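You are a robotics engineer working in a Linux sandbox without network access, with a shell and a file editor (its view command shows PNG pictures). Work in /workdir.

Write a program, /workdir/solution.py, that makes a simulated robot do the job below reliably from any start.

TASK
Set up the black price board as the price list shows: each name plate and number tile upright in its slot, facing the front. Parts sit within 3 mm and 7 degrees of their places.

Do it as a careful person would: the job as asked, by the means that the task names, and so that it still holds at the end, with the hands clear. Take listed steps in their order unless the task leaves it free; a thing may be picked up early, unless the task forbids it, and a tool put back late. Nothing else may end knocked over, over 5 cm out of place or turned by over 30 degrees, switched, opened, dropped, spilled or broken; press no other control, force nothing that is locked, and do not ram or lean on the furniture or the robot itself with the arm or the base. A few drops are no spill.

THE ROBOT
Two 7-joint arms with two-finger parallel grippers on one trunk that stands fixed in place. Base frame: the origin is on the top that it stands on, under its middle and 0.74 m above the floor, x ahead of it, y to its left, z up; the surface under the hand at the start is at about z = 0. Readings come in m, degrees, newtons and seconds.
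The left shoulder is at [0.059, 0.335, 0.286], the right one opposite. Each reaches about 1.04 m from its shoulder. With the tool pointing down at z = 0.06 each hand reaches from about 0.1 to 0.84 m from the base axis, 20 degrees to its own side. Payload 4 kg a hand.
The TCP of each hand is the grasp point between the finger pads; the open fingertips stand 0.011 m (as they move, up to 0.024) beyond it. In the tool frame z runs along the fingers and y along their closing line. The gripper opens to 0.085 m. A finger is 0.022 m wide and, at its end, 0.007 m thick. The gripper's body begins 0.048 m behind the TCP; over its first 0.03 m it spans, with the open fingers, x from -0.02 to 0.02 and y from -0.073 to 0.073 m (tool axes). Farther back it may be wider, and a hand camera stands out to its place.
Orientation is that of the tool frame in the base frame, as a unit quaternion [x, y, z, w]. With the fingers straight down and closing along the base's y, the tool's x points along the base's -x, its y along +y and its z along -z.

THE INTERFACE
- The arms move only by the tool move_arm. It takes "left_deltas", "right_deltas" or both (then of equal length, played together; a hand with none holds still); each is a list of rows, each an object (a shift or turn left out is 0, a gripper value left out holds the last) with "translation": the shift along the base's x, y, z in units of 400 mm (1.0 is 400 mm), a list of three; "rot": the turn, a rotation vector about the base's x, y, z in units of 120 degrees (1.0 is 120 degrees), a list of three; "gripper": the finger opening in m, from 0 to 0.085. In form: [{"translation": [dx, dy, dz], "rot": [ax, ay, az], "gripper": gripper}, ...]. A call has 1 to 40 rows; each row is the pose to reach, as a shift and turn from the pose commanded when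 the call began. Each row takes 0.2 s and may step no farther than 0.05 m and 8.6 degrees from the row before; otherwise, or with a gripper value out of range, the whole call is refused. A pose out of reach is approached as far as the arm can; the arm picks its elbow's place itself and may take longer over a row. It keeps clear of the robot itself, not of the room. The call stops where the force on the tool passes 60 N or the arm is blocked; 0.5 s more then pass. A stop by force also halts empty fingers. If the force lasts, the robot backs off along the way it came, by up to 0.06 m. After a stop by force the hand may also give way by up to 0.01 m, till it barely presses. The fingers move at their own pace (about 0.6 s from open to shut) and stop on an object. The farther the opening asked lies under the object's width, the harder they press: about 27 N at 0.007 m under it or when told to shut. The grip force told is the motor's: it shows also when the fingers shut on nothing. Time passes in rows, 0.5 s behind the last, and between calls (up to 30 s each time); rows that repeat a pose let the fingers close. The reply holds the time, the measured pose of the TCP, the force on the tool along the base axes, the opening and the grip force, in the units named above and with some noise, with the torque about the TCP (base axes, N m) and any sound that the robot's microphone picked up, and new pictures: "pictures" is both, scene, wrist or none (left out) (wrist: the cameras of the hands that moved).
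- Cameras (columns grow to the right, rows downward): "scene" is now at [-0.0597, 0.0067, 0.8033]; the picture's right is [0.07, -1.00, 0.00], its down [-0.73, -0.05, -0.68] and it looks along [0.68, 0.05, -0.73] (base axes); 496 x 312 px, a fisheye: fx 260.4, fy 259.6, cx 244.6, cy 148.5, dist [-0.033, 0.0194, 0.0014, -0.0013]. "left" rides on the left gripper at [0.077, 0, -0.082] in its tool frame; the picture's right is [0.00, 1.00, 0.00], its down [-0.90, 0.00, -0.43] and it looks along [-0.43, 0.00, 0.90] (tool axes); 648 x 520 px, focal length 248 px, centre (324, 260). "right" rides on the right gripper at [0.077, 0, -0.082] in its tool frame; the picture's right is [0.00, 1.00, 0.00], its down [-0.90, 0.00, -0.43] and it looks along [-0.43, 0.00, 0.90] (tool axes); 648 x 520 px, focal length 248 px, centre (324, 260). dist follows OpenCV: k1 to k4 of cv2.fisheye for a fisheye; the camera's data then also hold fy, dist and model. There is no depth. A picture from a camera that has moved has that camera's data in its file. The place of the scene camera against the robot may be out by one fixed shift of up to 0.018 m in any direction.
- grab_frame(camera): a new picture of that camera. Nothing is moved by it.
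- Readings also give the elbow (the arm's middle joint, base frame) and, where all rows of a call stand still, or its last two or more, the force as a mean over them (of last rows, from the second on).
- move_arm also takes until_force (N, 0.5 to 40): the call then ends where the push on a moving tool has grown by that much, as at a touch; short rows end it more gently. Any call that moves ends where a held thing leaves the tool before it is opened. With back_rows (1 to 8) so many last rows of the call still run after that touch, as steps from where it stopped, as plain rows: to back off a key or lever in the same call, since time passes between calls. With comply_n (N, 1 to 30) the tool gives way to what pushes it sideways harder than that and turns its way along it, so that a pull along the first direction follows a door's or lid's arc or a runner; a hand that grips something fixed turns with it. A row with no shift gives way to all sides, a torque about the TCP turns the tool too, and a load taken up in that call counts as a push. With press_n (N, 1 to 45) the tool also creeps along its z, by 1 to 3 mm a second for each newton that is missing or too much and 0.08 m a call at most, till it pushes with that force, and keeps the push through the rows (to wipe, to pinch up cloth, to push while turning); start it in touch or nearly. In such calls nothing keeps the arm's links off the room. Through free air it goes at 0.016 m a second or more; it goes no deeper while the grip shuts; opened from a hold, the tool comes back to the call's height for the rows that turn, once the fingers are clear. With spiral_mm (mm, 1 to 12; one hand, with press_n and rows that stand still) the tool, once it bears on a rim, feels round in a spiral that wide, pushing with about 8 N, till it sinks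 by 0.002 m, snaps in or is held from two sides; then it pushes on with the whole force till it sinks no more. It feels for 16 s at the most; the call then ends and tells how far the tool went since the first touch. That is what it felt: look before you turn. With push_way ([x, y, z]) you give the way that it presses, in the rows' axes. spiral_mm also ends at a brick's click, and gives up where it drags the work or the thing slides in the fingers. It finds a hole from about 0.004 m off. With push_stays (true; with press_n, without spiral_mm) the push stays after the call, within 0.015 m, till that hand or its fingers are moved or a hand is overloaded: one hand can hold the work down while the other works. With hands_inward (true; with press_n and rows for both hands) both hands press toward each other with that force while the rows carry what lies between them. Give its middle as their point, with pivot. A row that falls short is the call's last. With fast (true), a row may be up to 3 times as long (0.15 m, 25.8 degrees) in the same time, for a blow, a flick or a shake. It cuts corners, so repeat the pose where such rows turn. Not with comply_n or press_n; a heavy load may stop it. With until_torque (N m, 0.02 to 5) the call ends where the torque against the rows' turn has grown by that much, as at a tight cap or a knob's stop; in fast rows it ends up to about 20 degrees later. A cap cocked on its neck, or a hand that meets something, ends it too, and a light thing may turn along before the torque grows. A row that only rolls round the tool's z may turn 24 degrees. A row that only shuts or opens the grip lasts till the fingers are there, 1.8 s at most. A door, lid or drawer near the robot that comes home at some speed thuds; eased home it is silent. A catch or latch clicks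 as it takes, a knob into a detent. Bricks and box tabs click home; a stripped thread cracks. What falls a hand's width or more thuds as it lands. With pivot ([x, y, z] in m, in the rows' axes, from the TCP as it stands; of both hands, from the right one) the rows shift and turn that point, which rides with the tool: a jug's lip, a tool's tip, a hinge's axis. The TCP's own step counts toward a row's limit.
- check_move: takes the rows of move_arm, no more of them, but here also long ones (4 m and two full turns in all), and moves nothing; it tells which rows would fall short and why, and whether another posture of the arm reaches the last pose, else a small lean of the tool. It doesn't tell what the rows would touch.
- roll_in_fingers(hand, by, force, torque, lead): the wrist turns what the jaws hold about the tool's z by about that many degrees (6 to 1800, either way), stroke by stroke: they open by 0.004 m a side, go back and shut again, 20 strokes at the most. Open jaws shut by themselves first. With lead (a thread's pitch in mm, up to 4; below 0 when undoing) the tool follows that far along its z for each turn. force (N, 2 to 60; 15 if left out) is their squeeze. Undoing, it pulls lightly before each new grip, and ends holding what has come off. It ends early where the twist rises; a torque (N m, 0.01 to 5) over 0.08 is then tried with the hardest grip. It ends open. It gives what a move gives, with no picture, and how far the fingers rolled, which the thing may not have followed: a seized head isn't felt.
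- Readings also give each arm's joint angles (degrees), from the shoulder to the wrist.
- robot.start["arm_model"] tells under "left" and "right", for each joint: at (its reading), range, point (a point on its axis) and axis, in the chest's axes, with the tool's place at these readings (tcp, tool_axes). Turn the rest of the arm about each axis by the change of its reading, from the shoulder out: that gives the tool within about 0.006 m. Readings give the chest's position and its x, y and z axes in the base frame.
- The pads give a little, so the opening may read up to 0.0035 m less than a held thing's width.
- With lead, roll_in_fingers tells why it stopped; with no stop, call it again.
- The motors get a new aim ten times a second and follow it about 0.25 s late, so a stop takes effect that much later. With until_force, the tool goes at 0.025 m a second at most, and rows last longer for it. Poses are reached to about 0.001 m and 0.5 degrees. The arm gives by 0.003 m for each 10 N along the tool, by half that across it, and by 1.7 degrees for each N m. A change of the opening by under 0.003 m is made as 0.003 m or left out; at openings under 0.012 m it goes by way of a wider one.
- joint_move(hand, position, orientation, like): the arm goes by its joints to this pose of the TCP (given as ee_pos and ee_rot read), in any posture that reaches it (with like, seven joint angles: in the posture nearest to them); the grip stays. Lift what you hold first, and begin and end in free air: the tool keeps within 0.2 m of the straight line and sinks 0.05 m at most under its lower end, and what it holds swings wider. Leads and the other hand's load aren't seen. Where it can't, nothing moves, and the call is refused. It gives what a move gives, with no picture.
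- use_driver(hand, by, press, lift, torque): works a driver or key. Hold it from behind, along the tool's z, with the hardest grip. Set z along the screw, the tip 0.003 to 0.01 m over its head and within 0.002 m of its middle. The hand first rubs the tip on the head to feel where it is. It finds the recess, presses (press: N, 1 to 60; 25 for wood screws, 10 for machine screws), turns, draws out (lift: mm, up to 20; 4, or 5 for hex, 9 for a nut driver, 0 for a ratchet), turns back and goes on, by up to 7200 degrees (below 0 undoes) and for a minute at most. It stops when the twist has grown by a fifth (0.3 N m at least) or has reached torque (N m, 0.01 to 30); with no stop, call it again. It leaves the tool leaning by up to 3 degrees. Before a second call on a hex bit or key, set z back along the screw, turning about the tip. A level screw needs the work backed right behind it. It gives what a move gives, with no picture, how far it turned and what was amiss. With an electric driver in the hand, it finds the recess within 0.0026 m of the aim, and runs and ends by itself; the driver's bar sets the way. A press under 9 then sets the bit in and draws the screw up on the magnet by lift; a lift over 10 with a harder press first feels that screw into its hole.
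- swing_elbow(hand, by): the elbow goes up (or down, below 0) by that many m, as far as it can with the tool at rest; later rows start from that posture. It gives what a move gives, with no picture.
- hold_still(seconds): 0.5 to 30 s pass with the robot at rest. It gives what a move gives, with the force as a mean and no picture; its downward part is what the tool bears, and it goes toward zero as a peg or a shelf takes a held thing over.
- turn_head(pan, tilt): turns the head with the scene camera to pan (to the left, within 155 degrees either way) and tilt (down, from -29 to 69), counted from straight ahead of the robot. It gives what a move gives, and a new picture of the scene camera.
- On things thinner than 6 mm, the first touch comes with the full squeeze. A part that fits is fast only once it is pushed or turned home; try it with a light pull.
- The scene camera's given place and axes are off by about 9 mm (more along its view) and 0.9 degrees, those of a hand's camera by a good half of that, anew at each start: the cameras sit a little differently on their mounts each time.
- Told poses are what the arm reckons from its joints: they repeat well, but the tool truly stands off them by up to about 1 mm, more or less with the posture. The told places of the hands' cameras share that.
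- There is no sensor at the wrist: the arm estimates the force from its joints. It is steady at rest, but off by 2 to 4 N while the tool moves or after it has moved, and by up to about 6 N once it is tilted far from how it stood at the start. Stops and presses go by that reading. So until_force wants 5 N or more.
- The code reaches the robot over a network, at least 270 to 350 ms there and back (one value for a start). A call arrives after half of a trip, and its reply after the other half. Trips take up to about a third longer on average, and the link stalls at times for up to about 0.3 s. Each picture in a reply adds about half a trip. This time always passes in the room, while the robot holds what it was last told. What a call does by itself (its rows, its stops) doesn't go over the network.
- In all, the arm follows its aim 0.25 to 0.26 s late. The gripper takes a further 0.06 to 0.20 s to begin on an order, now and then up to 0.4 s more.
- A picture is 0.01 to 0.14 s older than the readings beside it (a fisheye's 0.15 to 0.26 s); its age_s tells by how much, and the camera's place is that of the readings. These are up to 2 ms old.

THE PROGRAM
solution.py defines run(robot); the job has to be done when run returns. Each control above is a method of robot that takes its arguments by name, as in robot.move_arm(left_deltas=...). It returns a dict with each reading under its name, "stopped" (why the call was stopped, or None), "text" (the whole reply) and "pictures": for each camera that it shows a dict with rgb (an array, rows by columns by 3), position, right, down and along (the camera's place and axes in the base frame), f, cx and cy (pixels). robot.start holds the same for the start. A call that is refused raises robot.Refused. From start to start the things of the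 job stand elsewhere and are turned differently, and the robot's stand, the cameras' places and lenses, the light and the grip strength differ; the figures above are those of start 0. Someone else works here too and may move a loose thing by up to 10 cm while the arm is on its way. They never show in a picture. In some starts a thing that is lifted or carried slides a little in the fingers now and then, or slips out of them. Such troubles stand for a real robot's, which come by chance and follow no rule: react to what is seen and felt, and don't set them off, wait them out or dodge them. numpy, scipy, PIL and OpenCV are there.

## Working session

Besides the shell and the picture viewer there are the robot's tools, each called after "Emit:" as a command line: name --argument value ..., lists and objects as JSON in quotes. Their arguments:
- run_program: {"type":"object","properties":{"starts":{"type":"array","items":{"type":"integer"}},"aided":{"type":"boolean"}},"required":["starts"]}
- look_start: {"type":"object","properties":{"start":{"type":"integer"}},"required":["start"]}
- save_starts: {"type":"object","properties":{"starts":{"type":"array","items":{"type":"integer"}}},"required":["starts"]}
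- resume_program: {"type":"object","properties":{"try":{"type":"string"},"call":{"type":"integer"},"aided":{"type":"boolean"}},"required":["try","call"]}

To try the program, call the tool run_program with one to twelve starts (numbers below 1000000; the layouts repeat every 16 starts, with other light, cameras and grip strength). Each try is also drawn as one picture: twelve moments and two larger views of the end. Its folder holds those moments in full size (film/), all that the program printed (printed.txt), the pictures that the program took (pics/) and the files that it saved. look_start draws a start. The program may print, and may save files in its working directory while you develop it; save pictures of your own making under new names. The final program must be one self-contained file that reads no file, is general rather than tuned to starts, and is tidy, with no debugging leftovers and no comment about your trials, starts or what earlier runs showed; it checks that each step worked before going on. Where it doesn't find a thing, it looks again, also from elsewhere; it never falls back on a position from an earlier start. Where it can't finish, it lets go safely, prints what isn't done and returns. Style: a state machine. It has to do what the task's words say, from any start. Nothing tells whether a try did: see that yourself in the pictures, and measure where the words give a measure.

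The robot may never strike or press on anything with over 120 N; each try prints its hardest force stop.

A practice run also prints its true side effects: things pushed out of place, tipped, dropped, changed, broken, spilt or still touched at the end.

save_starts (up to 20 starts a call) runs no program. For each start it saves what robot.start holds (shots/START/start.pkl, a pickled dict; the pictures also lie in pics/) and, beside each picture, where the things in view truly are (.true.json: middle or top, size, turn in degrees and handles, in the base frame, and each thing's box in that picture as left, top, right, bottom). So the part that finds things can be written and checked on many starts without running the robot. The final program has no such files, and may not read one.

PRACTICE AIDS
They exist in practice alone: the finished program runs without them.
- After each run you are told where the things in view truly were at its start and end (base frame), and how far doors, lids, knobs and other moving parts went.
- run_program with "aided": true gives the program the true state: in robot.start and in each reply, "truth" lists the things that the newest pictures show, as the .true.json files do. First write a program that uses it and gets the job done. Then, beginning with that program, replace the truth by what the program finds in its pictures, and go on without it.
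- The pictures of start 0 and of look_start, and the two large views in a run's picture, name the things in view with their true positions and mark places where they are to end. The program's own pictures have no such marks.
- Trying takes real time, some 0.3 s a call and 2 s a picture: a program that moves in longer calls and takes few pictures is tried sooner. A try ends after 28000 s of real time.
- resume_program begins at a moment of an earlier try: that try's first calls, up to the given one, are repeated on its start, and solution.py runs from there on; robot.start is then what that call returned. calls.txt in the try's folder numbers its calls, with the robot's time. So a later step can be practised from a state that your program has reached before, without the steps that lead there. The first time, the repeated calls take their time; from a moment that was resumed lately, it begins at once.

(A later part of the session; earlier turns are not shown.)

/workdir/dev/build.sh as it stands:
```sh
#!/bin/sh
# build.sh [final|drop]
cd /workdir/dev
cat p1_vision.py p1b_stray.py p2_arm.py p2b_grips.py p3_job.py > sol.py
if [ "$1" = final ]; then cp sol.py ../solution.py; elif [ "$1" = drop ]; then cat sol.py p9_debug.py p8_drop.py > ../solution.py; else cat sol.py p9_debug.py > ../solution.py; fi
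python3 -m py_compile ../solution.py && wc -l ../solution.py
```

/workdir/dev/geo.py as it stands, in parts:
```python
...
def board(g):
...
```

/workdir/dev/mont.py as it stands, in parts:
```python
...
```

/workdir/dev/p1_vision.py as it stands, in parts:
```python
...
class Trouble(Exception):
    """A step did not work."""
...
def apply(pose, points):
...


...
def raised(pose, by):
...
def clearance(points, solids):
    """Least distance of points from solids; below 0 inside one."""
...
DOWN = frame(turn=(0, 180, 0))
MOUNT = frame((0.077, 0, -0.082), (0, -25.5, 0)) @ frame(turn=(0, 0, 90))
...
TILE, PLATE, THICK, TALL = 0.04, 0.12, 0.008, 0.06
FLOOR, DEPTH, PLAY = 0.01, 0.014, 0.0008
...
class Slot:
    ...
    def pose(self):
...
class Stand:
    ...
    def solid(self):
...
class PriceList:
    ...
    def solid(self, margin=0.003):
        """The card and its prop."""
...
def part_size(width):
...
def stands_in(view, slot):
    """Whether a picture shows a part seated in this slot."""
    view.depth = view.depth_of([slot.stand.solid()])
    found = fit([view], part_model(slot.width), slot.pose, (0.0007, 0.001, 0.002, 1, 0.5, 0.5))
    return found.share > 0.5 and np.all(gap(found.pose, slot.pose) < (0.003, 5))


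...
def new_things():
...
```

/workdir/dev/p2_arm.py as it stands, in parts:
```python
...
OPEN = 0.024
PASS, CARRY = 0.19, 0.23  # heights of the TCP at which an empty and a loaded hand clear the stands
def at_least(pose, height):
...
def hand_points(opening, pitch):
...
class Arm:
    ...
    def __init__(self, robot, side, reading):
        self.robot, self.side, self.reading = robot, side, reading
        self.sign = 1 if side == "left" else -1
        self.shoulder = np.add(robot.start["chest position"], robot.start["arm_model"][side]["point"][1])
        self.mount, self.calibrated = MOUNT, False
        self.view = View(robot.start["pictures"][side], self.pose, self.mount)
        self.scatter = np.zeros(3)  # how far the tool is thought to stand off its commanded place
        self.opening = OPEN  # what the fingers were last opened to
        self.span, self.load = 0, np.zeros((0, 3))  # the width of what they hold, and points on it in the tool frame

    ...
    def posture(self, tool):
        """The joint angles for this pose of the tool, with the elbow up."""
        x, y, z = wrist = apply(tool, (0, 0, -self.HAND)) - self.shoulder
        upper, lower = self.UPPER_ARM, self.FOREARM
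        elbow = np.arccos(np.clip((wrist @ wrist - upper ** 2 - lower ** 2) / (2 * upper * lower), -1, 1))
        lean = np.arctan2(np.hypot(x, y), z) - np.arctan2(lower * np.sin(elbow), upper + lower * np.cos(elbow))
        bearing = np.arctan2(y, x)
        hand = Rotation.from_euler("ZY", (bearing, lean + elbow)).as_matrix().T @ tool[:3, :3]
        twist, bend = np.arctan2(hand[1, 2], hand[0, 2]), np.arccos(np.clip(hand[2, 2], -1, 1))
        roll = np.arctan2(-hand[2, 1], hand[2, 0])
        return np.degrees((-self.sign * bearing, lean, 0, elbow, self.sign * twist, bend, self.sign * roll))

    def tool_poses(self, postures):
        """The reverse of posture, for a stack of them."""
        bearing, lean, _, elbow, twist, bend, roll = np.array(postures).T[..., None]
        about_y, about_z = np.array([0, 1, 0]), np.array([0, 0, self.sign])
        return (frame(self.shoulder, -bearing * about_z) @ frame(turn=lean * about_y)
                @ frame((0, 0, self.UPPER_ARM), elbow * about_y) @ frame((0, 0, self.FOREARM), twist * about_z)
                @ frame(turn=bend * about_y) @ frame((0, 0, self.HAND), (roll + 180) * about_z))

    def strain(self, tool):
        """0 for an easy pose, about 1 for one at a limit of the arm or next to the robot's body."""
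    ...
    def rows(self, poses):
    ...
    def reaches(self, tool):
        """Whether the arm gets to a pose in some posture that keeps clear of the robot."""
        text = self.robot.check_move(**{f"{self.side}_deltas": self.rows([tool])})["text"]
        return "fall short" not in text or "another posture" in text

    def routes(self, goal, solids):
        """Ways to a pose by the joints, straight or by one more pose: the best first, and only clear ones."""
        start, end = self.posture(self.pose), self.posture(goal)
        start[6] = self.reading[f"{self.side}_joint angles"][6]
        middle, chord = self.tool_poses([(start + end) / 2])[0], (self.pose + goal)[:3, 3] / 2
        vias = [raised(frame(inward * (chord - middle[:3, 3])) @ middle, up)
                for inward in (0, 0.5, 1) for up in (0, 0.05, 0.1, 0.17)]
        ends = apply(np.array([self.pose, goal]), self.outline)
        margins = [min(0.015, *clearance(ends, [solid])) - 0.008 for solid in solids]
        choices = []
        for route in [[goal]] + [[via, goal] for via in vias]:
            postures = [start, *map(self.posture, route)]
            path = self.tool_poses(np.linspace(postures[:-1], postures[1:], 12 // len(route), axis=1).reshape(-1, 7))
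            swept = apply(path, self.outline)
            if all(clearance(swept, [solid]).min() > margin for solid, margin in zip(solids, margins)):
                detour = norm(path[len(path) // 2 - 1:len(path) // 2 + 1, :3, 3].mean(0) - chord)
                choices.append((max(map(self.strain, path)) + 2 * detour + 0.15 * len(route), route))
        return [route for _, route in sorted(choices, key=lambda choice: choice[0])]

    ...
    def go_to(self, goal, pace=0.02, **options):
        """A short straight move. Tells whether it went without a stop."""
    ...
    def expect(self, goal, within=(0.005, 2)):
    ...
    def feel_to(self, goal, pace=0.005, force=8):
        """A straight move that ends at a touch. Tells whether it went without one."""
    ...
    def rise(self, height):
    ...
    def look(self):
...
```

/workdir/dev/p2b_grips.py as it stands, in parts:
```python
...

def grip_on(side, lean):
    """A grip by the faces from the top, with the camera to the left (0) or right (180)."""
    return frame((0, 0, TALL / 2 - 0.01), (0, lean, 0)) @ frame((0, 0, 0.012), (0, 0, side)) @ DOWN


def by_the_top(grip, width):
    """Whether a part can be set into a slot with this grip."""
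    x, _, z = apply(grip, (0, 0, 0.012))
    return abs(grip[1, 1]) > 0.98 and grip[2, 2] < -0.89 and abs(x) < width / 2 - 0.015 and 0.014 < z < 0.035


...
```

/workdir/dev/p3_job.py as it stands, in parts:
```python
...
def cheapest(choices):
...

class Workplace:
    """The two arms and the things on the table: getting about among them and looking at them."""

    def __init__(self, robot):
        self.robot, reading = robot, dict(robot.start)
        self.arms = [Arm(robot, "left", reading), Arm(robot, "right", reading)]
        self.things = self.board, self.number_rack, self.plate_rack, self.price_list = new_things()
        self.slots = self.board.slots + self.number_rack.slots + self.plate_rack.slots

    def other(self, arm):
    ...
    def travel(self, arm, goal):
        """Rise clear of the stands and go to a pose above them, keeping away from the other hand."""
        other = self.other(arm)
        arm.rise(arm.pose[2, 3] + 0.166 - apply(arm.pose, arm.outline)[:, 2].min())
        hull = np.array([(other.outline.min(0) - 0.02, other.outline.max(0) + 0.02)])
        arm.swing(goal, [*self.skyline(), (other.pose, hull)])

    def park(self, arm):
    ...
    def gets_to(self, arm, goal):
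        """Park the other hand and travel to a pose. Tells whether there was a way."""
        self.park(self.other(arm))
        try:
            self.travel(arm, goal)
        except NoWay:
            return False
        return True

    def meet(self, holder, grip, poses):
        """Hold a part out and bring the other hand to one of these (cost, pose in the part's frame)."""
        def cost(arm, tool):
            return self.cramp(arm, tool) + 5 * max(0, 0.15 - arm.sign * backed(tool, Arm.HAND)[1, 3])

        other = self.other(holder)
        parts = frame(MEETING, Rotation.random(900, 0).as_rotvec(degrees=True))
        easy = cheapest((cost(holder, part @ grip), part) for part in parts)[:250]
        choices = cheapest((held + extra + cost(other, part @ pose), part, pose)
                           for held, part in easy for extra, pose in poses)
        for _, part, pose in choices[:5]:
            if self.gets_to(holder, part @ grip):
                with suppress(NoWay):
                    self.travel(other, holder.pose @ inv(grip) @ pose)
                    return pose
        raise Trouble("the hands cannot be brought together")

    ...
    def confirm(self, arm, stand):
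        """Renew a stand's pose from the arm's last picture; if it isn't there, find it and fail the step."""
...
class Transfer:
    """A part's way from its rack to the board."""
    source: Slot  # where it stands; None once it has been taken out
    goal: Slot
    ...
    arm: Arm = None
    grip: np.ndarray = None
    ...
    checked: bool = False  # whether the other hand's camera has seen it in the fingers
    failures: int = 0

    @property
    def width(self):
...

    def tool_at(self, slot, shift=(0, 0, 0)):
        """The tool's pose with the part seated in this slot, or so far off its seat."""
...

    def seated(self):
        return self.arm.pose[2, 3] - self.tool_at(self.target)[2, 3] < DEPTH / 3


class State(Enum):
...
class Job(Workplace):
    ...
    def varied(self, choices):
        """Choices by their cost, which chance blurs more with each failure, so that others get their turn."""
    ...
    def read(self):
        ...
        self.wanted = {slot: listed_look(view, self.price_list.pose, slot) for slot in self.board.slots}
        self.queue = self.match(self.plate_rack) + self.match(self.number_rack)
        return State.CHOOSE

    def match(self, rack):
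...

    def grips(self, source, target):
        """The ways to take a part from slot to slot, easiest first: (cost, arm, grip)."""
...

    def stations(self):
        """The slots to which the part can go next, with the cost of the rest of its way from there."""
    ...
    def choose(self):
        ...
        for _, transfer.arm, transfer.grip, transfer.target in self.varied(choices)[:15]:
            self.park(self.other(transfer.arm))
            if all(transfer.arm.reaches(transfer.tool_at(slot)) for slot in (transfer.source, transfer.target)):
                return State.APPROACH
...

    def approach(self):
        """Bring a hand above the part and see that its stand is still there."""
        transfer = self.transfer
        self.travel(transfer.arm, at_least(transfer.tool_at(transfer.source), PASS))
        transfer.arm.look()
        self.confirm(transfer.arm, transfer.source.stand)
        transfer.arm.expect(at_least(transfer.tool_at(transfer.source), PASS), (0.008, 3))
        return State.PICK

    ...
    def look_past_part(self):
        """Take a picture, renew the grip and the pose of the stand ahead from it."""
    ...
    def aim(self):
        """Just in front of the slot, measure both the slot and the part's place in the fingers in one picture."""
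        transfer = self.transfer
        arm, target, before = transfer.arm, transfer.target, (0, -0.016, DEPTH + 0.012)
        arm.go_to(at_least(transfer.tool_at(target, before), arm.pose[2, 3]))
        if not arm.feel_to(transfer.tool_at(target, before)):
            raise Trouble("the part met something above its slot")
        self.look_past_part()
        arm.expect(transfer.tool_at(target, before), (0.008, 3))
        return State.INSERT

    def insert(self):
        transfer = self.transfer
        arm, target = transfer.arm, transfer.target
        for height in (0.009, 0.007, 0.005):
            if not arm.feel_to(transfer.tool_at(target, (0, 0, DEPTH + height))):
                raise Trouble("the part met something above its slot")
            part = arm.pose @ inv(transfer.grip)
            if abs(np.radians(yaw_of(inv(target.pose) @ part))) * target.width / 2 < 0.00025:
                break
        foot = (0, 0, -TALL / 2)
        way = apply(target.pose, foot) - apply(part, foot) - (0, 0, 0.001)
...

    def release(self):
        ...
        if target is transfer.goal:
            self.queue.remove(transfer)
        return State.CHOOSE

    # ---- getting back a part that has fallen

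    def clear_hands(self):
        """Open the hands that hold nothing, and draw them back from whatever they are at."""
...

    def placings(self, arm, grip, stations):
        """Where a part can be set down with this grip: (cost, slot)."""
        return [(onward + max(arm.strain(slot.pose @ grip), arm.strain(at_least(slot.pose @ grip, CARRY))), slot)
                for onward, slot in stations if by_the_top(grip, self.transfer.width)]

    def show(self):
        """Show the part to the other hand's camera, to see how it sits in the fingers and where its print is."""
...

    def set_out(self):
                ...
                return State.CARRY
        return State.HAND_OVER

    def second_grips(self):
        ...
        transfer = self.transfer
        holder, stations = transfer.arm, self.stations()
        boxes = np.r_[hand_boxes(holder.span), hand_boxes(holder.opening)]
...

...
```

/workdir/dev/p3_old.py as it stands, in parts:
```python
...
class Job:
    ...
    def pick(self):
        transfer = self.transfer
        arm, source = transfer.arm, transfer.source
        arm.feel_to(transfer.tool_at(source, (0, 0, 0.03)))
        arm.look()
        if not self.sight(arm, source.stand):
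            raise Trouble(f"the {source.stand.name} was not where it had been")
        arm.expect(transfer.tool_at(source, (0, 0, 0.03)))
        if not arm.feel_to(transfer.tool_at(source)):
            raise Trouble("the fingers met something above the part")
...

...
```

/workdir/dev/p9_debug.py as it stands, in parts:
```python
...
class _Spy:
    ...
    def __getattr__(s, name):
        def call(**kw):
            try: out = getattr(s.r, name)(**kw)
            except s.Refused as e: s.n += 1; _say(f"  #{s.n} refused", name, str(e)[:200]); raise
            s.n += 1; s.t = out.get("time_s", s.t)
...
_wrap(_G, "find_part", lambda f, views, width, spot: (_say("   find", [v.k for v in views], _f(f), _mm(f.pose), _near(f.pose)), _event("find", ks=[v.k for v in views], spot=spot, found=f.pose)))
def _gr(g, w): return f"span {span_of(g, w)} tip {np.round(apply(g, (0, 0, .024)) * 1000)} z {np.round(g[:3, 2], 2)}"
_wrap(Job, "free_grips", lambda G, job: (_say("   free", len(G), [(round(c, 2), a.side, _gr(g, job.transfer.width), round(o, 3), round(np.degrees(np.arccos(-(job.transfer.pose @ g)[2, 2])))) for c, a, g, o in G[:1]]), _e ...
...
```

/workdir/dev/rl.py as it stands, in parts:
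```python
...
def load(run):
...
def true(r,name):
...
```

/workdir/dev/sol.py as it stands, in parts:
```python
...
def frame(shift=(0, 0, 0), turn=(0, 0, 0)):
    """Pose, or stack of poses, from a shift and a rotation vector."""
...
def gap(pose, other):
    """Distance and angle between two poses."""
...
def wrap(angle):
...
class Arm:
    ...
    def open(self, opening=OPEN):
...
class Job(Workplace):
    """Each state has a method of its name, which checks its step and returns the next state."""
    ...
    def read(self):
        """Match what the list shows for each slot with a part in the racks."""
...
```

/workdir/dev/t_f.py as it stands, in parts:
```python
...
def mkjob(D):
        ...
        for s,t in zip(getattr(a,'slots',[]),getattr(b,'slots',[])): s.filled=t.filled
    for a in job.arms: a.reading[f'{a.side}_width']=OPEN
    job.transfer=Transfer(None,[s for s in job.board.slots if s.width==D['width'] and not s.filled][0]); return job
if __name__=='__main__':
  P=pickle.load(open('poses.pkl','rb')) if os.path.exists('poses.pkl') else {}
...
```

```bash
cd /workdir/runs/019_start1; grep -v '^      err' debug.txt | grep -B32 -A22 'TROUBLE' | cut -c1-200; grep 'APPROACH\|stands\|likeness' debug.txt | cut -c1-170; python3 -c "
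import pickle; s=pickle.load(open('/workdir/shots/0/start.pkl','rb')); print(s['arm_model']['left']['range'], s['arm_model']['right']['range'])"
```

```text
  #64 check ['right'] every row is in reach
  #65 check ['right'] every row is in reach
APPROACH #65 t=174.0 cpu=12 ('plate3', '->', 'price4', 'price4', 'right', 'span 0.008 tip [0. 0. 8.] z [ 0.  0. -1.]')
  #66 t=180.9 join right 0 [0.429, -0.3726, 0.1897] w 0.024 F [0.6, -0.1, -0.1] j [ -7  17   0 110   0  53  90]  
  #67 pic right 20
   sight plate rack True q0=0.67 qmax=0.67 n=1 [ 352.08 -363.    -96.97] [-0.01  0.08 -0.11 -0.03  0.01  0.03]
PICK #67 t=180.9 cpu=12 
  #68 t=182.9 move right 2 [0.4297, -0.3723, 0.1798] w 0.024 F [0.4, -0.5, -0.7] j [ -7  18   0 111   0  51  90]  
  #69 pic right 21
   sight plate rack True q0=0.76 qmax=0.76 n=1 [ 351.88 -363.17  -96.83] [ 0.18 -0.1   0.05  0.03 -0.05  0.17]
  #70 t=185.6 move right 6 [0.4296, -0.3725, 0.1506] w 0.024 F [0.4, -1.2, 0.3] j [ -7  20   0 114   0  46  89]  
  #71 t=187.9 move right 5 [0.4295, -0.3725, 0.1505] w 0.0081 F [0.4, -1.3, 0.3] j [ -7  20   0 114   0  46  89]  
   take right span 0.008 tip [ 0. -0.  9.] z [ 0. -0. -1.] w 0.0081
  #72 t=189.6 move right 4 [0.4298, -0.3724, 0.1686] w 0.0081 F [-0.7, 0.9, -1.8] j [ -7  19  -1 112   0  49  89]  
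CARRY #72 t=189.6 cpu=12 
  #73 t=191.3 move right 4 [0.4294, -0.3722, 0.2285] w 0.0081 F [-0.1, 1.2, -1.5] j [ -7  14  -1 106   0  60  89]  
  #74 t=195.4 join right 0 [0.2523, 0.0285, 0.2293] w 0.0081 F [0.7, 0.6, -1.6] j [ 60  18  -3 100   1  62  37]  
  #75 pic right 22
   held share=0.85 n=68 [-0.09  0.01  0.21 -0.24 -0.07  0.14]
   sight price board True q0=0.93 qmax=0.93 n=1 [269.35 -67.34 -80.12] [-0.76 -0.53 -0.85 -0.21  0.06 -0.12]
AIM #75 t=195.4 cpu=12 
  #76 t=197.2 move right 1 [0.2373, 0.0264, 0.2305] w 0.0081 F [-0.1, -0.3, -0.5] j [ 61  17  -3 102   1  62  35]  
  #77 t=202.3 move right 21 [0.2367, 0.0261, 0.1276] w 0.0081 F [-1.0, -1.8, -0.6] j [ 62  26  -2 111   2  44  34]  
  #78 pic right 23
   held share=0.85 n=68 [-0.    0.13 -0.09  0.14 -0.12  0.13]
   sight price board True q0=0.94 qmax=0.94 n=1 [269.35 -67.39 -80.09] [-0.71 -0.54 -0.29 -0.19  0.14 -0.09]
INSERT #78 t=202.3 cpu=12 
  #79 t=204.6 move right 4 [0.2533, 0.0282, 0.1257] w 0.0081 F [0.5, -1.4, -1.6] j [ 59  27  -3 109   1  44  37]  
  #80 t=207.4 move right 10 [0.2533, 0.0294, 0.1076] w 0.0081 F [0.1, 0.0, 0.4] j [ 59  29  -3 110   2  41  37] stopped in row 10 (right hand): the force on the tool changed by as much as was asked; t
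   touch [0.27 0.65 6.25] [ 0.1  -0.24 -0.  ]
  #81 t=224.9 move right 3 [0.2542, 0.0293, 0.1073] w 0.0081 F [-5.3, -7.4, 6.2] j [ 58  29  -4 110   2  41  36]  
   SPIRAL ['the right tool went since the first touch: [0.0005, 0.0, -0.0003]']
TROUBLE INSERT Trouble('the part did not go into its slot')
CARRY #81 t=224.9 cpu=13 
  #82 t=227.2 move right 7 [0.2571, 0.0318, 0.227] w 0.0081 F [0.5, -0.9, -0.8] j [ 56  19  -6 100   2  61  36]  
  #83 t=228.4 join right 0 [0.2526, 0.0286, 0.23] w 0.0081 F [0.5, -0.5, -1.6] j [ 60  18  -2 100   1  62  38]  
  #84 pic right 24
   held share=0.89 n=71 [ 0.21 -0.13 -4.77 -0.16 -0.44 -0.  ]
   sight price board True q0=0.92 qmax=0.92 n=1 [270.14 -66.99 -80.03] [-0.98  0.31 -1.06 -0.15  0.33 -0.03]
AIM #84 t=228.4 cpu=13 
  #85 t=230.1 move right 1 [0.238, 0.0254, 0.2298] w 0.0081 F [0.0, -0.2, -0.9] j [ 61  16  -3 102   0  60  36]  
  #86 t=235.0 move right 20 [0.2378, 0.0255, 0.1326] w 0.0081 F [-1.4, -0.6, -0.6] j [ 60  25  -3 111   1  43  35]  
  #87 pic right 25
   held share=0.86 n=70 [-0.07 -0.11  0.37 -0.33 -0.18 -0.21]
   sight price board True q0=0.92 qmax=0.92 n=1 [269.76 -67.09 -80.13] [-0.94 -0.08 -0.43 -0.15  0.08 -0.13]
INSERT #87 t=235.0 cpu=13 
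  #88 t=237.4 move right 4 [0.2534, 0.029, 0.1297] w 0.0081 F [-1.0, -1.0, -1.0] j [ 60  26  -3 110   2  44  36]  
  #89 t=240.6 move right 10 [0.2531, 0.0291, 0.1072] w 0.0081 F [-0.3, -0.5, 0.4] j [ 59  28  -3 111   2  40  36] stopped in row 10 (right hand): the force on the tool changed by as much as was asked;
   touch [ 0.08 -0.08  1.7 ] [0.07 0.09 0.  ]
RELEASE #89 t=240.6 cpu=13 
  #90 t=242.2 move right 3 [0.2531, 0.0291, 0.1071] w 0.024 F [-0.3, -0.2, -0.3] j [ 60  28  -3 111   2  40  36]  
  #91 t=244.1 move right 5 [0.253, 0.0293, 0.1902] w 0.024 F [-0.2, -0.4, -0.6] j [ 58  21  -4 104   2  54  36]  
  #92 pic right 26
   stands k 26 False share=0.86 n=43 [-0.99 -0.57  4.22 -0.68  0.17  0.25]
  #93 t=247.7 join right 0 [0.195, -0.0936, 0.2275] w 0.024 F [-0.8, 0.1, -1.5] j [ 81  -4  -6 133  31  50  73]  
APPROACH #41 t=126.9 cpu=11 ('plate2', '->', 'price0', 'price0', 'right', 'span 0.008 tip [0. 0. 8.] z [ 0.  0. -1.]')
   stands k 18 False share=0.68 n=38 [-0.77 -0.21  3.74  0.41  0.38  0.08]
   stands k 19 True share=0.94 n=74 [0.04 0.11 0.57 0.14 0.24 0.12]
APPROACH #65 t=174.0 cpu=12 ('plate3', '->', 'price4', 'price4', 'right', 'span 0.008 tip [0. 0. 8.] z [ 0.  0. -1.]')
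   stands k 26 False share=0.86 n=43 [-0.99 -0.57  4.22 -0.68  0.17  0.25]
   stands k 27 True share=0.90 n=73 [-0.2   0.08  0.53  0.48  0.25  0.22]
APPROACH #98 t=257.4 cpu=13 ('plate0', '->', 'price8', 'price8', 'left', 'span 0.008 tip [5. 0. 9.] z [ 0.41  0.   -0.91]')
   stands k 32 False share=0.77 n=37 [-1.74 -1.26  2.92 -0.12 -0.12  0.04]
   stands k 33 True share=0.93 n=52 [ 0.2   0.25 -0.21 -0.19  0.18 -0.07]
APPROACH #123 t=324.3 cpu=15 ('numbe6', '->', 'price1', 'price1', 'right', 'span 0.008 tip [0. 0. 8.] z [ 0.  0. -1.]')
   stands k 38 True share=0.90 n=35 [-0.24 -1.05 -0.54 -1.18 -0.11  0.08]
APPROACH #146 t=377.8 cpu=16 ('numbe4', '->', 'price2', 'price2', 'left', 'span 0.008 tip [2. 0. 8.] z [ 0.14  0.   -0.99]')
   stands k 43 True share=0.71 n=22 [ 0.68 -0.12  0.04 -0.31  0.12  0.14]
APPROACH #169 t=434.2 cpu=17 ('numbe0', '->', 'price10', 'price3', 'right', 'span 0.008 tip [-3.  0.  8.] z [-0.28  0.   -0.96]')
   stands k 48 True share=0.63 n=12 [-0.89  0.49  0.02  1.93 -0.04 -0.09]
APPROACH #193 t=489.7 cpu=17 ('price10', '->', 'price3', 'price3', 'left', 'span 0.008 tip [-0.  0.  8.] z [-0.  0. -1.]')
   stands k 53 True share=0.80 n=32 [ 0.86  0.11  0.55  0.04  0.13 -1.05]
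APPROACH #214 t=528.6 cpu=18 ('numbe10', '->', 'price5', 'price5', 'left', 'span 0.008 tip [-2.  0.  8.] z [-0.14  0.   -0.99]')
   stands k 58 True share=0.82 n=33 [ 0.72 -0.13  0.57 -0.16  0.11 -0.4 ]
APPROACH #237 t=575.8 cpu=19 ('numbe3', '->', 'price6', 'price6', 'right', 'span 0.008 tip [0. 0. 8.] z [ 0.  0. -1.]')
   stands k 63 True share=0.89 n=31 [ 0.04  0.04  0.89 -0.88  0.14  0.6 ]
APPROACH #258 t=619.5 cpu=20 ('numbe7', '->', 'price7', 'price7', 'right', 'span 0.008 tip [2. 0. 8.] z [ 0.14  0.   -0.99]')
   stands k 68 True share=0.72 n=18 [-0.24  0.02 -1.16  0.06 -0.08 -0.08]
APPROACH #280 t=666.2 cpu=21 ('numbe9', '->', 'price9', 'price9', 'left', 'span 0.008 tip [-0.  0.  8.] z [-0.  0. -1.]')
   stands k 73 True share=0.76 n=19 [ 0.86 -0.65  0.05 -0.57  0.03 -0.06]
APPROACH #302 t=711.4 cpu=22 ('numbe5', '->', 'price10', 'price10', 'right', 'span 0.008 tip [-3.  0.  8.] z [-0.28  0.   -0.96]')
   stands k 78 True share=0.59 n=10 [-0.87  0.12 -0.07  0.46 -0.04 -0.02]
APPROACH #324 t=755.7 cpu=23 ('numbe11', '->', 'price11', 'price11', 'right', 'span 0.008 tip [0. 0. 8.] z [ 0.  0. -1.]')
   stands k 83 True share=0.73 n=11 [ 0.01 -0.68 -0.02 -0.07 -0.01  0.12]
   likeness k 84 [1.   0.95 0.93 0.98 1.   0.97 0.95 0.97 1.   0.99 0.96 0.97]
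[[-175.0, 175.0], [-126.0, 126.0], [-175.0, 175.0], [2.0, 145.0], [-175.0, 175.0], [-117.0, 117.0], [-175.0, 175.0]] [[-175.0, 175.0], [-126.0, 126.0], [-175.0, 175.0], [2.0, 145.0], [-175.0, 175.0], [-117.0, 117.0], [-175.0, 175.0]]
```

```bash
cd /workdir/dev; python3 - <<'EOF'
import re
def sub(f, a, b):
    s = open(f).read(); assert s.count(a) == 1, (f, a, s.count(a)); open(f, 'w').write(s.replace(a, b))
sub('p2_arm.py', '''        roll = np.arctan2(-hand[2, 1], hand[2, 0])
        return np.degrees((-self.sign * bearing, lean, 0, elbow, self.sign * twist, bend, self.sign * roll))

    def tool_poses(self, postures):
        """The reverse of posture, for a stack of them."""
        bearing, lean, _, elbow, twist, bend, roll = np.array(postures).T[..., None]
        about_y, about_z = np.array([0, 1, 0]), np.array([0, 0, self.sign])
        return (frame(self.shoulder, -bearing * about_z) @ frame(turn=lean * about_y)
''', '''        roll = np.arctan2(-hand[2, 1], hand[2, 0])
        if abs(twist) > np.radians(100):
            twist, bend, roll = twist + np.pi, -bend, roll + np.pi
        return wrap(np.degrees((-self.sign * bearing, lean, 0, elbow, self.sign * twist, bend, self.sign * roll)))

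    def tool_poses(self, postures):
        """The reverse of posture, for a stack of them."""
        bearing, lean, swivel, elbow, twist, bend, roll = np.array(postures).T[..., None]
        about_y, about_z = np.array([0, 1, 0]), np.array([0, 0, self.sign])
        return (frame(self.shoulder, -bearing * about_z) @ frame(turn=lean * about_y) @ frame(turn=swivel * about_z)
''')
sub('p2_arm.py', '''        start, end = self.posture(self.pose), self.posture(goal)
        start[6] = self.reading[f"{self.side}_joint angles"][6]
''', '''        start, end = np.array(self.reading[f"{self.side}_joint angles"]), self.posture(goal)
''')
EOF
./build.sh; cat > t_fk2.py <<'EOF'
from rl import *
class R: start=pickle.load(open('/workdir/shots/0/start.pkl','rb'))
job=Job(R); L,_=load('019_start28'); E=[]
for n,cam,r in L['pics'][::7]:
    for a in job.arms:
        a.reading.update(r); j=r[a.side+'_joint angles']; E.append([*gap(a.tool_poses([j])[0],a.pose),abs(j[2]),*gap(a.tool_poses([a.posture(a.pose)])[0],a.pose)])
E=np.array(E)*(1000,1,1,1000,1); print(E.max(0)); print(E[np.argsort(-E[:,2])[:5]])
for a in job.arms:
    a.reading.update(R.start); print(gap(a.tool_poses([R.start[a.side+'_joint angles']])[0],a.pose)*(1000,1))
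    T=frame((0.3,0,.3),Rotation.random(200,1).as_rotvec(degrees=True)); print(np.max([gap(a.tool_poses([a.posture(t)])[0],t) for t in T],0))
EOF
python3 t_fk2.py
```

```text
1776 ../solution.pyTraceback (most recent call last):
  File "/workdir/dev/t_fk2.py", line 6, in <module>
    a.reading.update(r); j=r[a.side+'_joint angles']; E.append([*gap(a.tool_poses([j])[0],a.pose),abs(j[2]),*gap(a.tool_poses([a.posture(a.pose)])[0],a.pose)])
                           ~^^^^^^^^^^^^^^^^^^^^^^^^
KeyError: 'left_joint angles'
```

```bash
cd /workdir/dev; python3 - <<'EOF'
from rl import *
L,_=load('019_start28'); print(L['pics'][5][2].keys()); print(L['events'][0]['readings'].keys())
EOF
sed -i "s/for n,cam,r in L\['pics'\]\[::7\]:/for r in [e['readings'] for e in L['events']]:/" t_fk2.py; python3 t_fk2.py
```

```text
dict_keys(['stopped', 'taken', 'truth'])
dict_keys(['stopped', 'time_s', 'left_ee_pos', 'left_ee_rot', 'left_contact_force', 'left_torque', 'left_width', 'left_gripper_force', 'left_joint angles', 'left_elbow', 'right_ee_pos', 'right_ee_rot', 'right_contact_force', 'right_torque', 'right_width', 'right_gripper_force', 'right_joint angles', 'right_elbow', 'chest position', 'chest axes', 'head pan, tilt', 'arm_model', 'left_mean force', 'right_mean force', "left joints allow a turn about the tool's z of", "right joints allow a turn about the tool's z of", 'taken', 'stopped in row 9 (right hand)'])
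[ 9.3   0.23 22.3   0.    0.  ]
[[ 7.28  0.15 22.3   0.    0.  ]
 [ 9.3   0.15 19.6   0.    0.  ]
 [ 7.68  0.07 15.6   0.    0.  ]
 [ 3.88  0.04 11.4   0.    0.  ]
 [ 5.98  0.09 11.2   0.    0.  ]]
[9.17 0.08]
[0. 0.]
[7.8  0.16]
[0. 0.]
```

```bash
cd /workdir/dev; cat > ed.py <<'EOF'
def sub(f, a, b):
    s = open(f).read(); assert s.count(a) == 1, (f, a, s.count(a)); open(f, 'w').write(s.replace(a, b))
def between(f, a, b, new):
    "replace from the start of a up to (not including) b"
    s = open(f).read(); assert s.count(a) == 1, (f, a, s.count(a)); i = s.index(a); j = s.index(b, i + 1); open(f, 'w').write(s[:i] + new + s[j:])
EOF
python3 - <<'EOF'
from ed import *
sub('p2_arm.py', '''            swept = apply(path, self.outline)
''', '''            path[:, :3, 3] += np.linspace(self.pose[:3, 3] - path[0, :3, 3], 0, len(path))
            swept = apply(path, self.outline)
''')
sub('p2_arm.py', '''        text = self.robot.check_move(**{f"{self.side}_deltas": self.rows([tool])})["text"]
        return "fall short" not in text or "another posture" in text
''', '''        key = tool.tobytes()
        if key not in self.verdicts:
            text = self.robot.check_move(**{f"{self.side}_deltas": self.rows([tool])})["text"]
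            self.verdicts[key] = "fall short" not in text or "another posture" in text
        return self.verdicts[key]
''')
sub('p2_arm.py', '''        self.scatter = np.zeros(3)  # how''', '''        self.verdicts = {}  # whether it reaches the poses that have been asked about
        self.scatter = np.zeros(3)  # how''')
sub('p2b_grips.py', 'grip[2, 2] < -0.89', 'grip[2, 2] < -0.64')
sub('p3_job.py', '''    def meet(self, holder, grip, poses):''', '''    def in_reach(self, arm, *tools):
        """Whether an arm gets to these poses while the other is parked."""
        strained = [tool for tool in tools if arm.strain(tool) > 0.3]
        if strained:
            self.park(self.other(arm))
        return all(map(arm.reaches, strained))

    def suits(self, arm, grip, slot):
        """Whether a hand gets to a slot with this grip, and touches nothing but the part there."""
        hand = apply(grip, np.r_[hand_points(OPEN, 0.01), hand_points(THICK, 0.01)])
        hand = hand[np.any(np.abs(hand) > part_size(slot.width) / 2 + 0.002, axis=1)]
        shifts = frame([(0, 0, 0), (0, 0, 0.013), aiming_shift(arm, grip, slot)])
        tool = slot.pose @ grip
        return (clearance(apply(slot.pose @ shifts, hand), [slot.stand.solid(), self.price_list.solid()]).min() > 0.001
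                and self.in_reach(arm, tool, at_least(tool, CARRY)))

    def meet(self, holder, grip, poses):''')
sub('p3_job.py', '''class Workplace:''', '''def aiming_shift(arm, grip, slot):
    """How far off its seat a part is held for a look at its slot: just above, and a little before or behind it."""
    before, behind = ((0, y, DEPTH + 0.012) for y in (-0.016, 0.016))
    strains = [arm.strain(slot.pose @ frame(shift) @ grip) for shift in (before, behind)]
    return before if strains[0] < strains[1] + 0.1 else behind


def effort(arm, grip, slot):
    """What it costs to take a part out of a slot, or set it in, with this grip."""
    tool = slot.pose @ grip
    end_hidden = abs((grip @ MOUNT)[0, 3]) < slot.width / 2 + 0.01
    return max(arm.strain(tool), arm.strain(at_least(tool, CARRY))) + 2 * grip[0, 2] ** 2 + 0.5 * end_hidden


class Workplace:''')
sub('p3_job.py', '''    failures: int = 0
''', '''    stops: int = 0  # how often it has stopped over
    failures: int = 0
''')
sub('p3_job.py', '''[2, 3] < DEPTH / 3''', '''[2, 3] < DEPTH - 0.005''')
sub('p3_job.py', '''        self.queue = self.match(self.plate_rack) + self.match(self.number_rack)
''', '''        self.queue = sorted(self.match(self.plate_rack) + self.match(self.number_rack), key=self.urgency, reverse=True)
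''')
between('p3_job.py', '''    def grips(self, source, target):''', '''    def approach(self):''', '''    def urgency(self, transfer):
        """A slot that is hard to get at comes first, while there is still room around it."""
        return max(0.8, min(effort(arm, grip, transfer.goal) for arm in self.arms for grip in TOP_GRIPS))

    def leg(self, source, target):
        """The easiest way to take the part from slot to slot: (cost, arm, grip)."""
        choices = [(max(effort(arm, grip, source), effort(arm, grip, target))
                    + gap(arm.pose, source.pose @ grip) @ (0.2, 0.0002), arm, grip)
                   for arm in self.arms for grip in TOP_GRIPS]
        for cost, arm, grip in self.varied(choices):
            if cost < 5 and self.suits(arm, grip, target) and self.suits(arm, grip, source):
                return cost, arm, grip
        return np.inf, None, None

    def stopovers(self):
        """The free slots where the part can get a new grip, with the cost of the rest of its way from there."""
        goal, toll = self.transfer.goal, 0.5 * (1 + self.transfer.stops)
        free = [slot for slot in self.slots if slot.width == goal.width and not slot.filled and slot is not goal]
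        return [(toll + self.leg(slot, goal)[0], slot) for slot in free]

    def choose(self):
        """Take up the next part. If no one grip suits both ends of its way, it stops over in a free slot."""
        if not self.queue:
            return State.INSPECT
        transfer = self.transfer = self.queue[0]
        self.clear_hands()
        best, transfer.target = self.leg(transfer.source, transfer.goal), transfer.goal
        for onward, slot in cheapest(self.stopovers()) if best[0] > 0.7 else []:
            if onward < best[0]:
                cost, arm, grip = self.leg(transfer.source, slot)
                if cost + onward < best[0]:
                    best, transfer.target = (cost + onward, arm, grip), slot
        _, transfer.arm, transfer.grip = best
        if transfer.arm is None:
            raise Trouble("no hand reaches both the part and its slot")
        return State.APPROACH

''')
sub('p3_job.py', '''        self.travel(transfer.arm, at_least(transfer.tool_at(transfer.source), PASS))
        transfer.arm.look()
        self.confirm(transfer.arm, transfer.source.stand)
        transfer.arm.expect(at_least(transfer.tool_at(transfer.source), PASS), (0.008, 3))
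''', '''        arm, source = transfer.arm, transfer.source
        if not self.gets_to(arm, aloft(arm, transfer.tool_at(source))):
            raise Trouble("there is no way to the part")
        arm.look()
        self.confirm(arm, source.stand)
        arm.expect(aloft(arm, transfer.tool_at(source)), (0.008, 3))
''')
sub('p3_job.py', '''def aiming_shift(''', '''def aloft(arm, tool):
    """A pose raised so far that the hand and its load clear the stands."""
    return raised(tool, max(0, PASS - 0.024 - apply(tool, arm.outline)[:, 2].min()))


def aiming_shift(''')
sub('p3_job.py', '''        arm.rise(arm.pose[2, 3] + 0.166 - apply(arm.pose, arm.outline)[:, 2].min())
''', '''        arm.rise(aloft(arm, arm.pose)[2, 3])
''')
sub('p3_job.py', '''        arm, target, before = transfer.arm, transfer.target, (0, -0.016, DEPTH + 0.012)
        arm.go_to(at_least(transfer.tool_at(target, before), arm.pose[2, 3]))
        if not arm.feel_to(transfer.tool_at(target, before)):
            raise Trouble("the part met something above its slot")
        self.look_past_part()
        arm.expect(transfer.tool_at(target, before), (0.008, 3))
''', '''        arm, target = transfer.arm, transfer.target
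        shift = aiming_shift(arm, transfer.grip, target)
        arm.go_to(at_least(transfer.tool_at(target, shift), arm.pose[2, 3]))
        if not arm.feel_to(transfer.tool_at(target, shift)):
            raise Trouble("the part met something above its slot")
        self.look_past_part()
        arm.expect(transfer.tool_at(target, shift), (0.008, 3))
''')
sub('p3_job.py', '"""Just in front of the slot, measure', '"""Right next to the slot, measure')
sub('p3_job.py', '''            self.queue.remove(transfer)
        return State.CHOOSE

    # ---- getting back''', '''            self.queue.remove(transfer)
        else:
            transfer.stops += 1
        return State.CHOOSE

    # ---- getting back''')
between('p3_job.py', '''    def placings(self, arm, grip, stations):''', '''    def show(self):''', '''    def placings(self, arm, grip, stations):
        """Where a part can be set down with this grip: (cost, slot)."""
        return [(onward + effort(arm, grip, slot), slot) for onward, slot in stations if by_the_top(grip, slot.width)]

''')
between('p3_job.py', '''        self.park(self.other(transfer.arm))
        for cost, transfer.target in''', '''        return State.HAND_OVER''', '''        arm, stations = transfer.arm, [(0, transfer.goal), *self.stopovers()]
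        limit = min(onward for onward, _ in stations[1:] or stations) + 2
        for cost, transfer.target in self.varied(self.placings(arm, transfer.grip, stations)):
            if cost < limit and self.suits(arm, transfer.grip, transfer.target):
                return State.CARRY
''')
sub('p3_job.py', "holder, stations = transfer.arm, self.stations()", "holder, stations = transfer.arm, [(0, transfer.goal), *self.stopovers()]")
sub('p3_job.py', '''            self.park(self.other(arm))
            if arm.reaches(tool) and self.gets_to''', '''            if self.in_reach(arm, tool) and self.gets_to''')
between('p2b_grips.py', 'def grip_on(side, lean):', 'def by_the_top', '''TOP_GRIPS = [frame((0, 0, TALL / 2 - 0.01), (0, lean, 0)) @ frame((0, 0, 0.012), (0, 0, side)) @ DOWN
             for side in (0, 180) for lean in range(-48, 49, 8)]


''')
sub('p1_vision.py', '''slot.pose, (0.0007, 0.001, 0.002, 1, 0.5, 0.5))
    return found.share > 0.5 and np.all(gap(found.pose, slot.pose) < (0.003, 5))''', '''slot.pose, (0.0007, 0.001, 0.0007, 1, 0.5, 0.5))
    return found.share > 0.5 and np.all(gap(found.pose, slot.pose) < (0.003, 5))''')
EOF
./build.sh; cat > t_plan.py <<'EOF'
from rp import *
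import pickle,time
PL=['brie','swiss','feta','gouda']
SRC=[('p',2),('n',6),('n',4),('n',0),('p',3),('n',10),('n',3),('n',7),('p',0),('n',9),('n',5),('n',11)]
def truth(k):
    T={}
    for f in glob.glob(f'/workdir/shots/{k}/pics/*.true.json'):
        d=json.load(open(f)); d=d if isinstance(d,list) else d.get('things',d)
        for t in d: T[t['name']]=t
    return T
if __name__=='__main__':
  P=pickle.load(open('layouts.pkl','rb'))
  for k in (range(16) if len(sys.argv)<2 else map(int,sys.argv[1:])):
    class R: start=pickle.load(open(f'/workdir/shots/{k}/start.pkl','rb'))
    job=Job(R)
    if k not in P: print(k,'missing'); continue
    for t,p in zip(job.things,P[k]): t.pose=p
    asked=[]
    job.park=lambda a:None; job.clear_hands=lambda:None
    for a in job.arms:
        a.reading[f'{a.side}_width']=OPEN
        a.reaches=lambda tool,a=a:(asked.append(1),a.posture(tool)[3]<145 and abs(a.posture(tool)[5])<117 and min(norm(apply(tool,(0,0,-0.1))[:2]-p) for p in ((.059,.335),(.059,-.335)))>.11)[1]
    job.queue=sorted([Transfer((job.plate_rack if r=='p' else job.number_rack).slots[i],g) for (r,i),g in zip(SRC,job.board.slots)],key=job.urgency,reverse=True)
    out=[]; t0=time.time()
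    while job.queue:
        job.choose(); t=job.transfer
        c=max(effort(t.arm,t.grip,t.source),effort(t.arm,t.grip,t.target))
        out.append(f"{job.board.slots.index(t.goal)}{'' if t.target is t.goal else '*'}{t.arm.side[0]}{np.degrees(np.arcsin(-t.grip[0,2])):+.0f}{'L' if t.grip[0,0]<0 else 'R'}:{c:.1f}")
        t.source.filled=False; t.target.filled=True; t.source=t.target
        if t.target is t.goal: job.queue.remove(t)
        else: t.stops+=1
    print(k,' '.join(out),len(asked),'%.0fs'%(time.time()-t0),flush=True)
EOF
python3 - <<'EOF'
from rp import *
import pickle,os
P={}
for d in sorted(glob.glob('/workdir/runs/0*_start*')):
    if not os.path.exists(d+'/log.pkl'): continue
    k=int(d.split('start')[1])%16; L=pickle.load(open(d+'/log.pkl','rb'))
    last={s['name']:s['prior'] for s in L.get('sights',[]) if s['prior'] is not None}
    if len(last)==4: P[k]=[last[t.name] for t in new_things()]
print(sorted(P)); pickle.dump(P,open('layouts.pkl','wb'))
EOF
python3 t_plan.py
```

```text
1824 ../solution.pyTraceback (most recent call last):
  File "<stdin>", line 7, in <module>
AttributeError: 'list' object has no attribute 'get'
Traceback (most recent call last):
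  File "/workdir/dev/t_plan.py", line 12, in <module>
    P=pickle.load(open('layouts.pkl','rb'))
                  ~~~~^^^^^^^^^^^^^^^^^^^^
FileNotFoundError: [Errno 2] No such file or directory: 'layouts.pkl'
```

```bash
cd /workdir/dev; python3 - <<'EOF'
from rp import *
import pickle,os
P={}
for d in sorted(glob.glob('/workdir/runs/0*_start*')):
    if not os.path.exists(d+'/log.pkl'): continue
    k=int(d.split('start')[1])%16; L=pickle.load(open(d+'/log.pkl','rb'))
    if not isinstance(L,dict): continue
    last={s['name']:s['prior'] for s in L.get('sights',[]) if s['prior'] is not None}
    if len(last)==4: P[k]=[last[t.name] for t in new_things()]
print(sorted(P)); pickle.dump(P,open('layouts.pkl','wb'))
EOF
sed -n 1,25p t_plan2.py | cut -c1-260; cat tab.py
```

```text
[0, 1, 2, 3, 4, 5, 6, 7, 8, 9, 10, 11, 12, 13, 14, 15]
import pickle,json
from sol import *
from t_search import truth
np.set_printoptions(precision=2,suppress=True,linewidth=200)
def fk(arm,j):
    s=arm.sign; Z=lambda a:frame(turn=(0,0,a)); Y=lambda a:frame(turn=(0,a,0)); T=lambda d:frame((0,0,d))
    return frame(arm.shoulder)@Z(-s*j[0])@Y(j[1])@T(arm.UPPER_ARM)@Y(j[3])@T(arm.FOREARM)@Z(s*j[4])@Y(j[5])@T(arm.HAND)@Z(s*j[6]+180)
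class R:
    class Refused(Exception): pass
    def joint_move(s,hand,position,orientation,like):
        arm=[a for a in job.arms if a.side==hand][0]; j0=arm.posture(arm.pose); j0[6]=arm.roll
        path=[fk(arm,j) for j in np.linspace(j0,like,12)]
        assert abs(like[6])<175.5,like
        sink=min(path[0][2,3],path[-1][2,3])-min(p[2,3] for p in path)
        st.append((sink,min(map(job.list_clearance,path)),np.abs(like-j0).max(),max(map(arm.strain,path))))
        if st[-1][1]<-0.005 or st[-1][3]>0.9: print("   ",i,hand,path[0][:3,3],path[-1][:3,3],"%.3f %.1f"%(st[-1][1],st[-1][3]),"list",job.price_list.pose[:2,3],round(yaw_of(job.price_list.pose)),j0.round(),np.round(like))
        return s.at(arm,position,orientation,like)
    def at(s,arm,p,q,j): return {f'{arm.side}_ee_pos':p,f'{arm.side}_ee_rot':q,f'{arm.side}_joint angles':list(j)}
def put(arm,pose): arm.reading=r.at(arm,pose[:3,3],Rotation.from_matrix(pose[:3,:3]).as_quat(),arm.posture(pose))
for i in range(16):
    r=R(); r.start=pickle.load(open(f'/workdir/shots/{i}/start.pkl','rb')); T=truth(i); job=Job(r); st=[]
    for th in job.things: th.pose=T.get(th.name)
    B=job.board.slots; N=job.number_rack.slots; P=job.plate_rack.slots; line=f'{i:2d}'
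    job.queue=[Transfer(s,t) for s,t in[(P[2],B[0]),(P[3],B[4]),(P[0],B[8]),(N[6],B[1]),(N[4],B[2]),(N[0],B[3]),(N[10],B[5]),(N[3],B[6]),(N[7],B[7]),(N[9],B[9]),(N[5],B[10]),(N[11],B[11])]]
    while job.queue:
import json,glob,pickle,numpy as np
for i in range(16):
    T={}
    for c in ['scene','left','right']:
        for t in json.load(open(f'shots/{i}/pics/000_{c}.true.json'))['things']:
            T[(t['name'],tuple(t['centre']))]=t
    s=pickle.load(open(f'shots/{i}/start.pkl','rb'))
    print(i,s['left_ee_pos'],s['right_ee_pos'],s['head pan, tilt'],s['chest position'], s['pictures']['left']['f'],s['pictures']['right']['f'],s['pictures']['scene']['f'])
    for (n,c),t in sorted(T.items()):
        if 'tile' in n: continue
        print('    ',n,c,t['size'],t['yaw'],t['tilt'],t['foot_top_z'], {k:v for k,v in t.items() if k not in ('name','centre','size','yaw','tilt','foot_top_z','box')})
```

```bash
cd /workdir/dev; python3 t_plan.py
```

```text
0 0r-0L:0.0 1r-0L:0.1 2r+8L:0.6 3r+0R:0.9 4r-0L:0.0 5l+8R:0.0 6r-0L:0.0 7r-0L:0.0 8r+16R:0.3 9l+8R:0.1 10r+8L:0.1 11l-8R:0.1 7 1s
1 0r-0L:0.0 1r-0L:0.2 2l-8R:0.8 3*r+16L:0.4 3l+0R:0.0 4r-0L:0.0 5l+8R:0.1 6r-0L:0.1 7r-8L:0.2 8l-16L:0.7 9l+0R:0.1 10r+16L:0.2 11r-0L:0.0 47 3s
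2 0r-0L:0.1 1l+8R:0.1 2l-8R:0.2 3l-16L:0.9 4r-0L:0.0 5l+0R:0.0 6r-0L:0.1 7l+0R:0.0 8r+16R:0.9 9l+0R:0.0 10l+0R:0.2 11l+0R:0.0 15 2s
3 0r+16R:0.5 1l+8R:0.0 2l+16R:0.3 3*r+8L:0.1 3l+0R:0.0 4r-0L:0.1 5l+0R:0.0 6l+8R:0.1 7l+0R:0.0 8r+16R:0.8 9l+0R:0.0 10r+8L:0.1 11l-8R:0.0 11 2s
4 0r-8L:0.2 1l-8L:0.5 2l-8L:0.3 3l-16L:0.3 4r-0L:0.0 5l-8L:0.1 6l-16L:0.6 7l-16L:0.4 8l+0R:0.1 9l-8L:0.0 10l-8L:0.1 11l-16L:0.2 8 2s
5 0r-8L:0.1 1l+8R:0.1 2l+0R:0.0 3l+8R:0.0 4r-0L:0.0 5l+0R:0.0 6l+0R:0.1 7l+0R:0.0 8l+0R:0.1 9l+0R:0.0 10l+0R:0.0 11l+0R:0.0 0 1s
6 0r+8R:0.3 1l+0R:0.0 2l+0R:0.6 3*r-0L:0.0 3l-16R:0.2 4r+8R:0.1 5l+0R:0.0 6r-8L:0.1 7r-0L:0.2 8r+16R:0.2 9r-0L:0.0 10r-0L:0.0 11r-0L:0.0 7 2s
7 0l+0R:0.3 1r+16L:0.3 2l-8R:0.3 3l-16L:0.7 4r-0L:0.0 5l+0R:0.0 6r+8L:0.0 7r+8L:0.1 8l+0R:0.9 9l+0R:0.0 10l-16L:0.4 11l+0R:0.0 12 2s
8 0r+0R:0.5 1l+8R:0.1 2*r-0L:0.0 2l-8R:0.0 3*r+8L:0.2 3l-8R:0.1 4r+8R:0.1 5l+0R:0.0 6l+0R:0.4 7l-8R:0.4 8r+16R:0.2 9r-0L:0.0 10r-8L:0.1 11r-8L:0.1 102 3s
9 0r-0L:0.0 1l+0R:0.2 2l+0R:0.0 3l-8R:0.7 4r-0L:0.0 5l+0R:0.0 6r-8L:0.1 7l+0R:0.1 8r+16R:0.7 9l+0R:0.0 10l-8R:0.1 11l-8R:0.0 7 2s
10 0r-0L:0.4 1l+8R:0.2 2*r+8L:0.2 2l+0R:0.0 3*r+16R:1.1 3l-8R:0.0 4r-0L:0.0 5l+0R:0.1 6r-16L:0.3 7l-8R:0.5 8r+16R:1.2 9r-0L:0.0 10r-0L:0.0 11r-0L:0.0 144 4s
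11 0*r+8R:0.1 0l+0R:0.0 1l+0R:0.0 2l+8R:0.1 3l+16R:0.6 4r+16R:0.4 5l+0R:0.0 6l+0R:0.0 7l+0R:0.0 8r+16R:0.6 9l+0R:0.0 10l+0R:0.0 11l+0R:0.0 5 1s
12 3*r-8L:0.1 3l-16R:1.2 2l+0R:1.1 0*r+8R:0.2 0l+0R:0.0 1l-8R:0.5 4r+0R:0.4 5l+0R:0.0 6l+0R:0.1 7l-8R:0.1 8r+16R:0.4 9l+0R:0.0 10l+0R:0.3 11l-16R:0.2 272 5s
13 0r-0L:0.0 1l+0R:0.0 2l+0R:0.0 3l+0R:0.2 4r-0L:0.0 5l+0R:0.0 6l+0R:0.0 7l-8R:0.0 8r+16R:0.5 9l+0R:0.0 10l+0R:0.0 11l-8R:0.1 1 1s
14 0r-0L:0.0 1r+8L:0.0 2r+16L:0.6 3r+8L:0.5 4r-0L:0.0 5l+0R:0.0 6r-0L:0.0 7r-0L:0.0 8l-16L:0.8 9l+8R:0.1 10r+8L:0.1 11l-8R:0.0 7 2s
15 0r-0L:0.0 1r-8L:0.1 2r-0L:0.5 3r-0L:0.6 4r-0L:0.0 5l+0R:0.0 6r-0L:0.0 7r-0L:0.0 8r+16R:0.8 9l+0R:0.0 10r-0L:0.0 11r-0L:0.0 7 2s
```

```bash
cd /workdir/dev; python3 - <<'EOF'
from ed import *
sub('p9_debug.py', '''            try: out = getattr(s.r, name)(**kw)
''', '''            if s.n > 1300: raise RuntimeError("too many calls")
            try: out = getattr(s.r, name)(**kw)
''')
sub('p9_debug.py', '''z {np.round(g[:3, 2], 2)}"''', '''z {np.round(g[:3, 2], 2)} cam {np.round((g @ MOUNT)[:3, 3] * 1000)}"''')
EOF
./build.sh
```

```text
1825 ../solution.py
```

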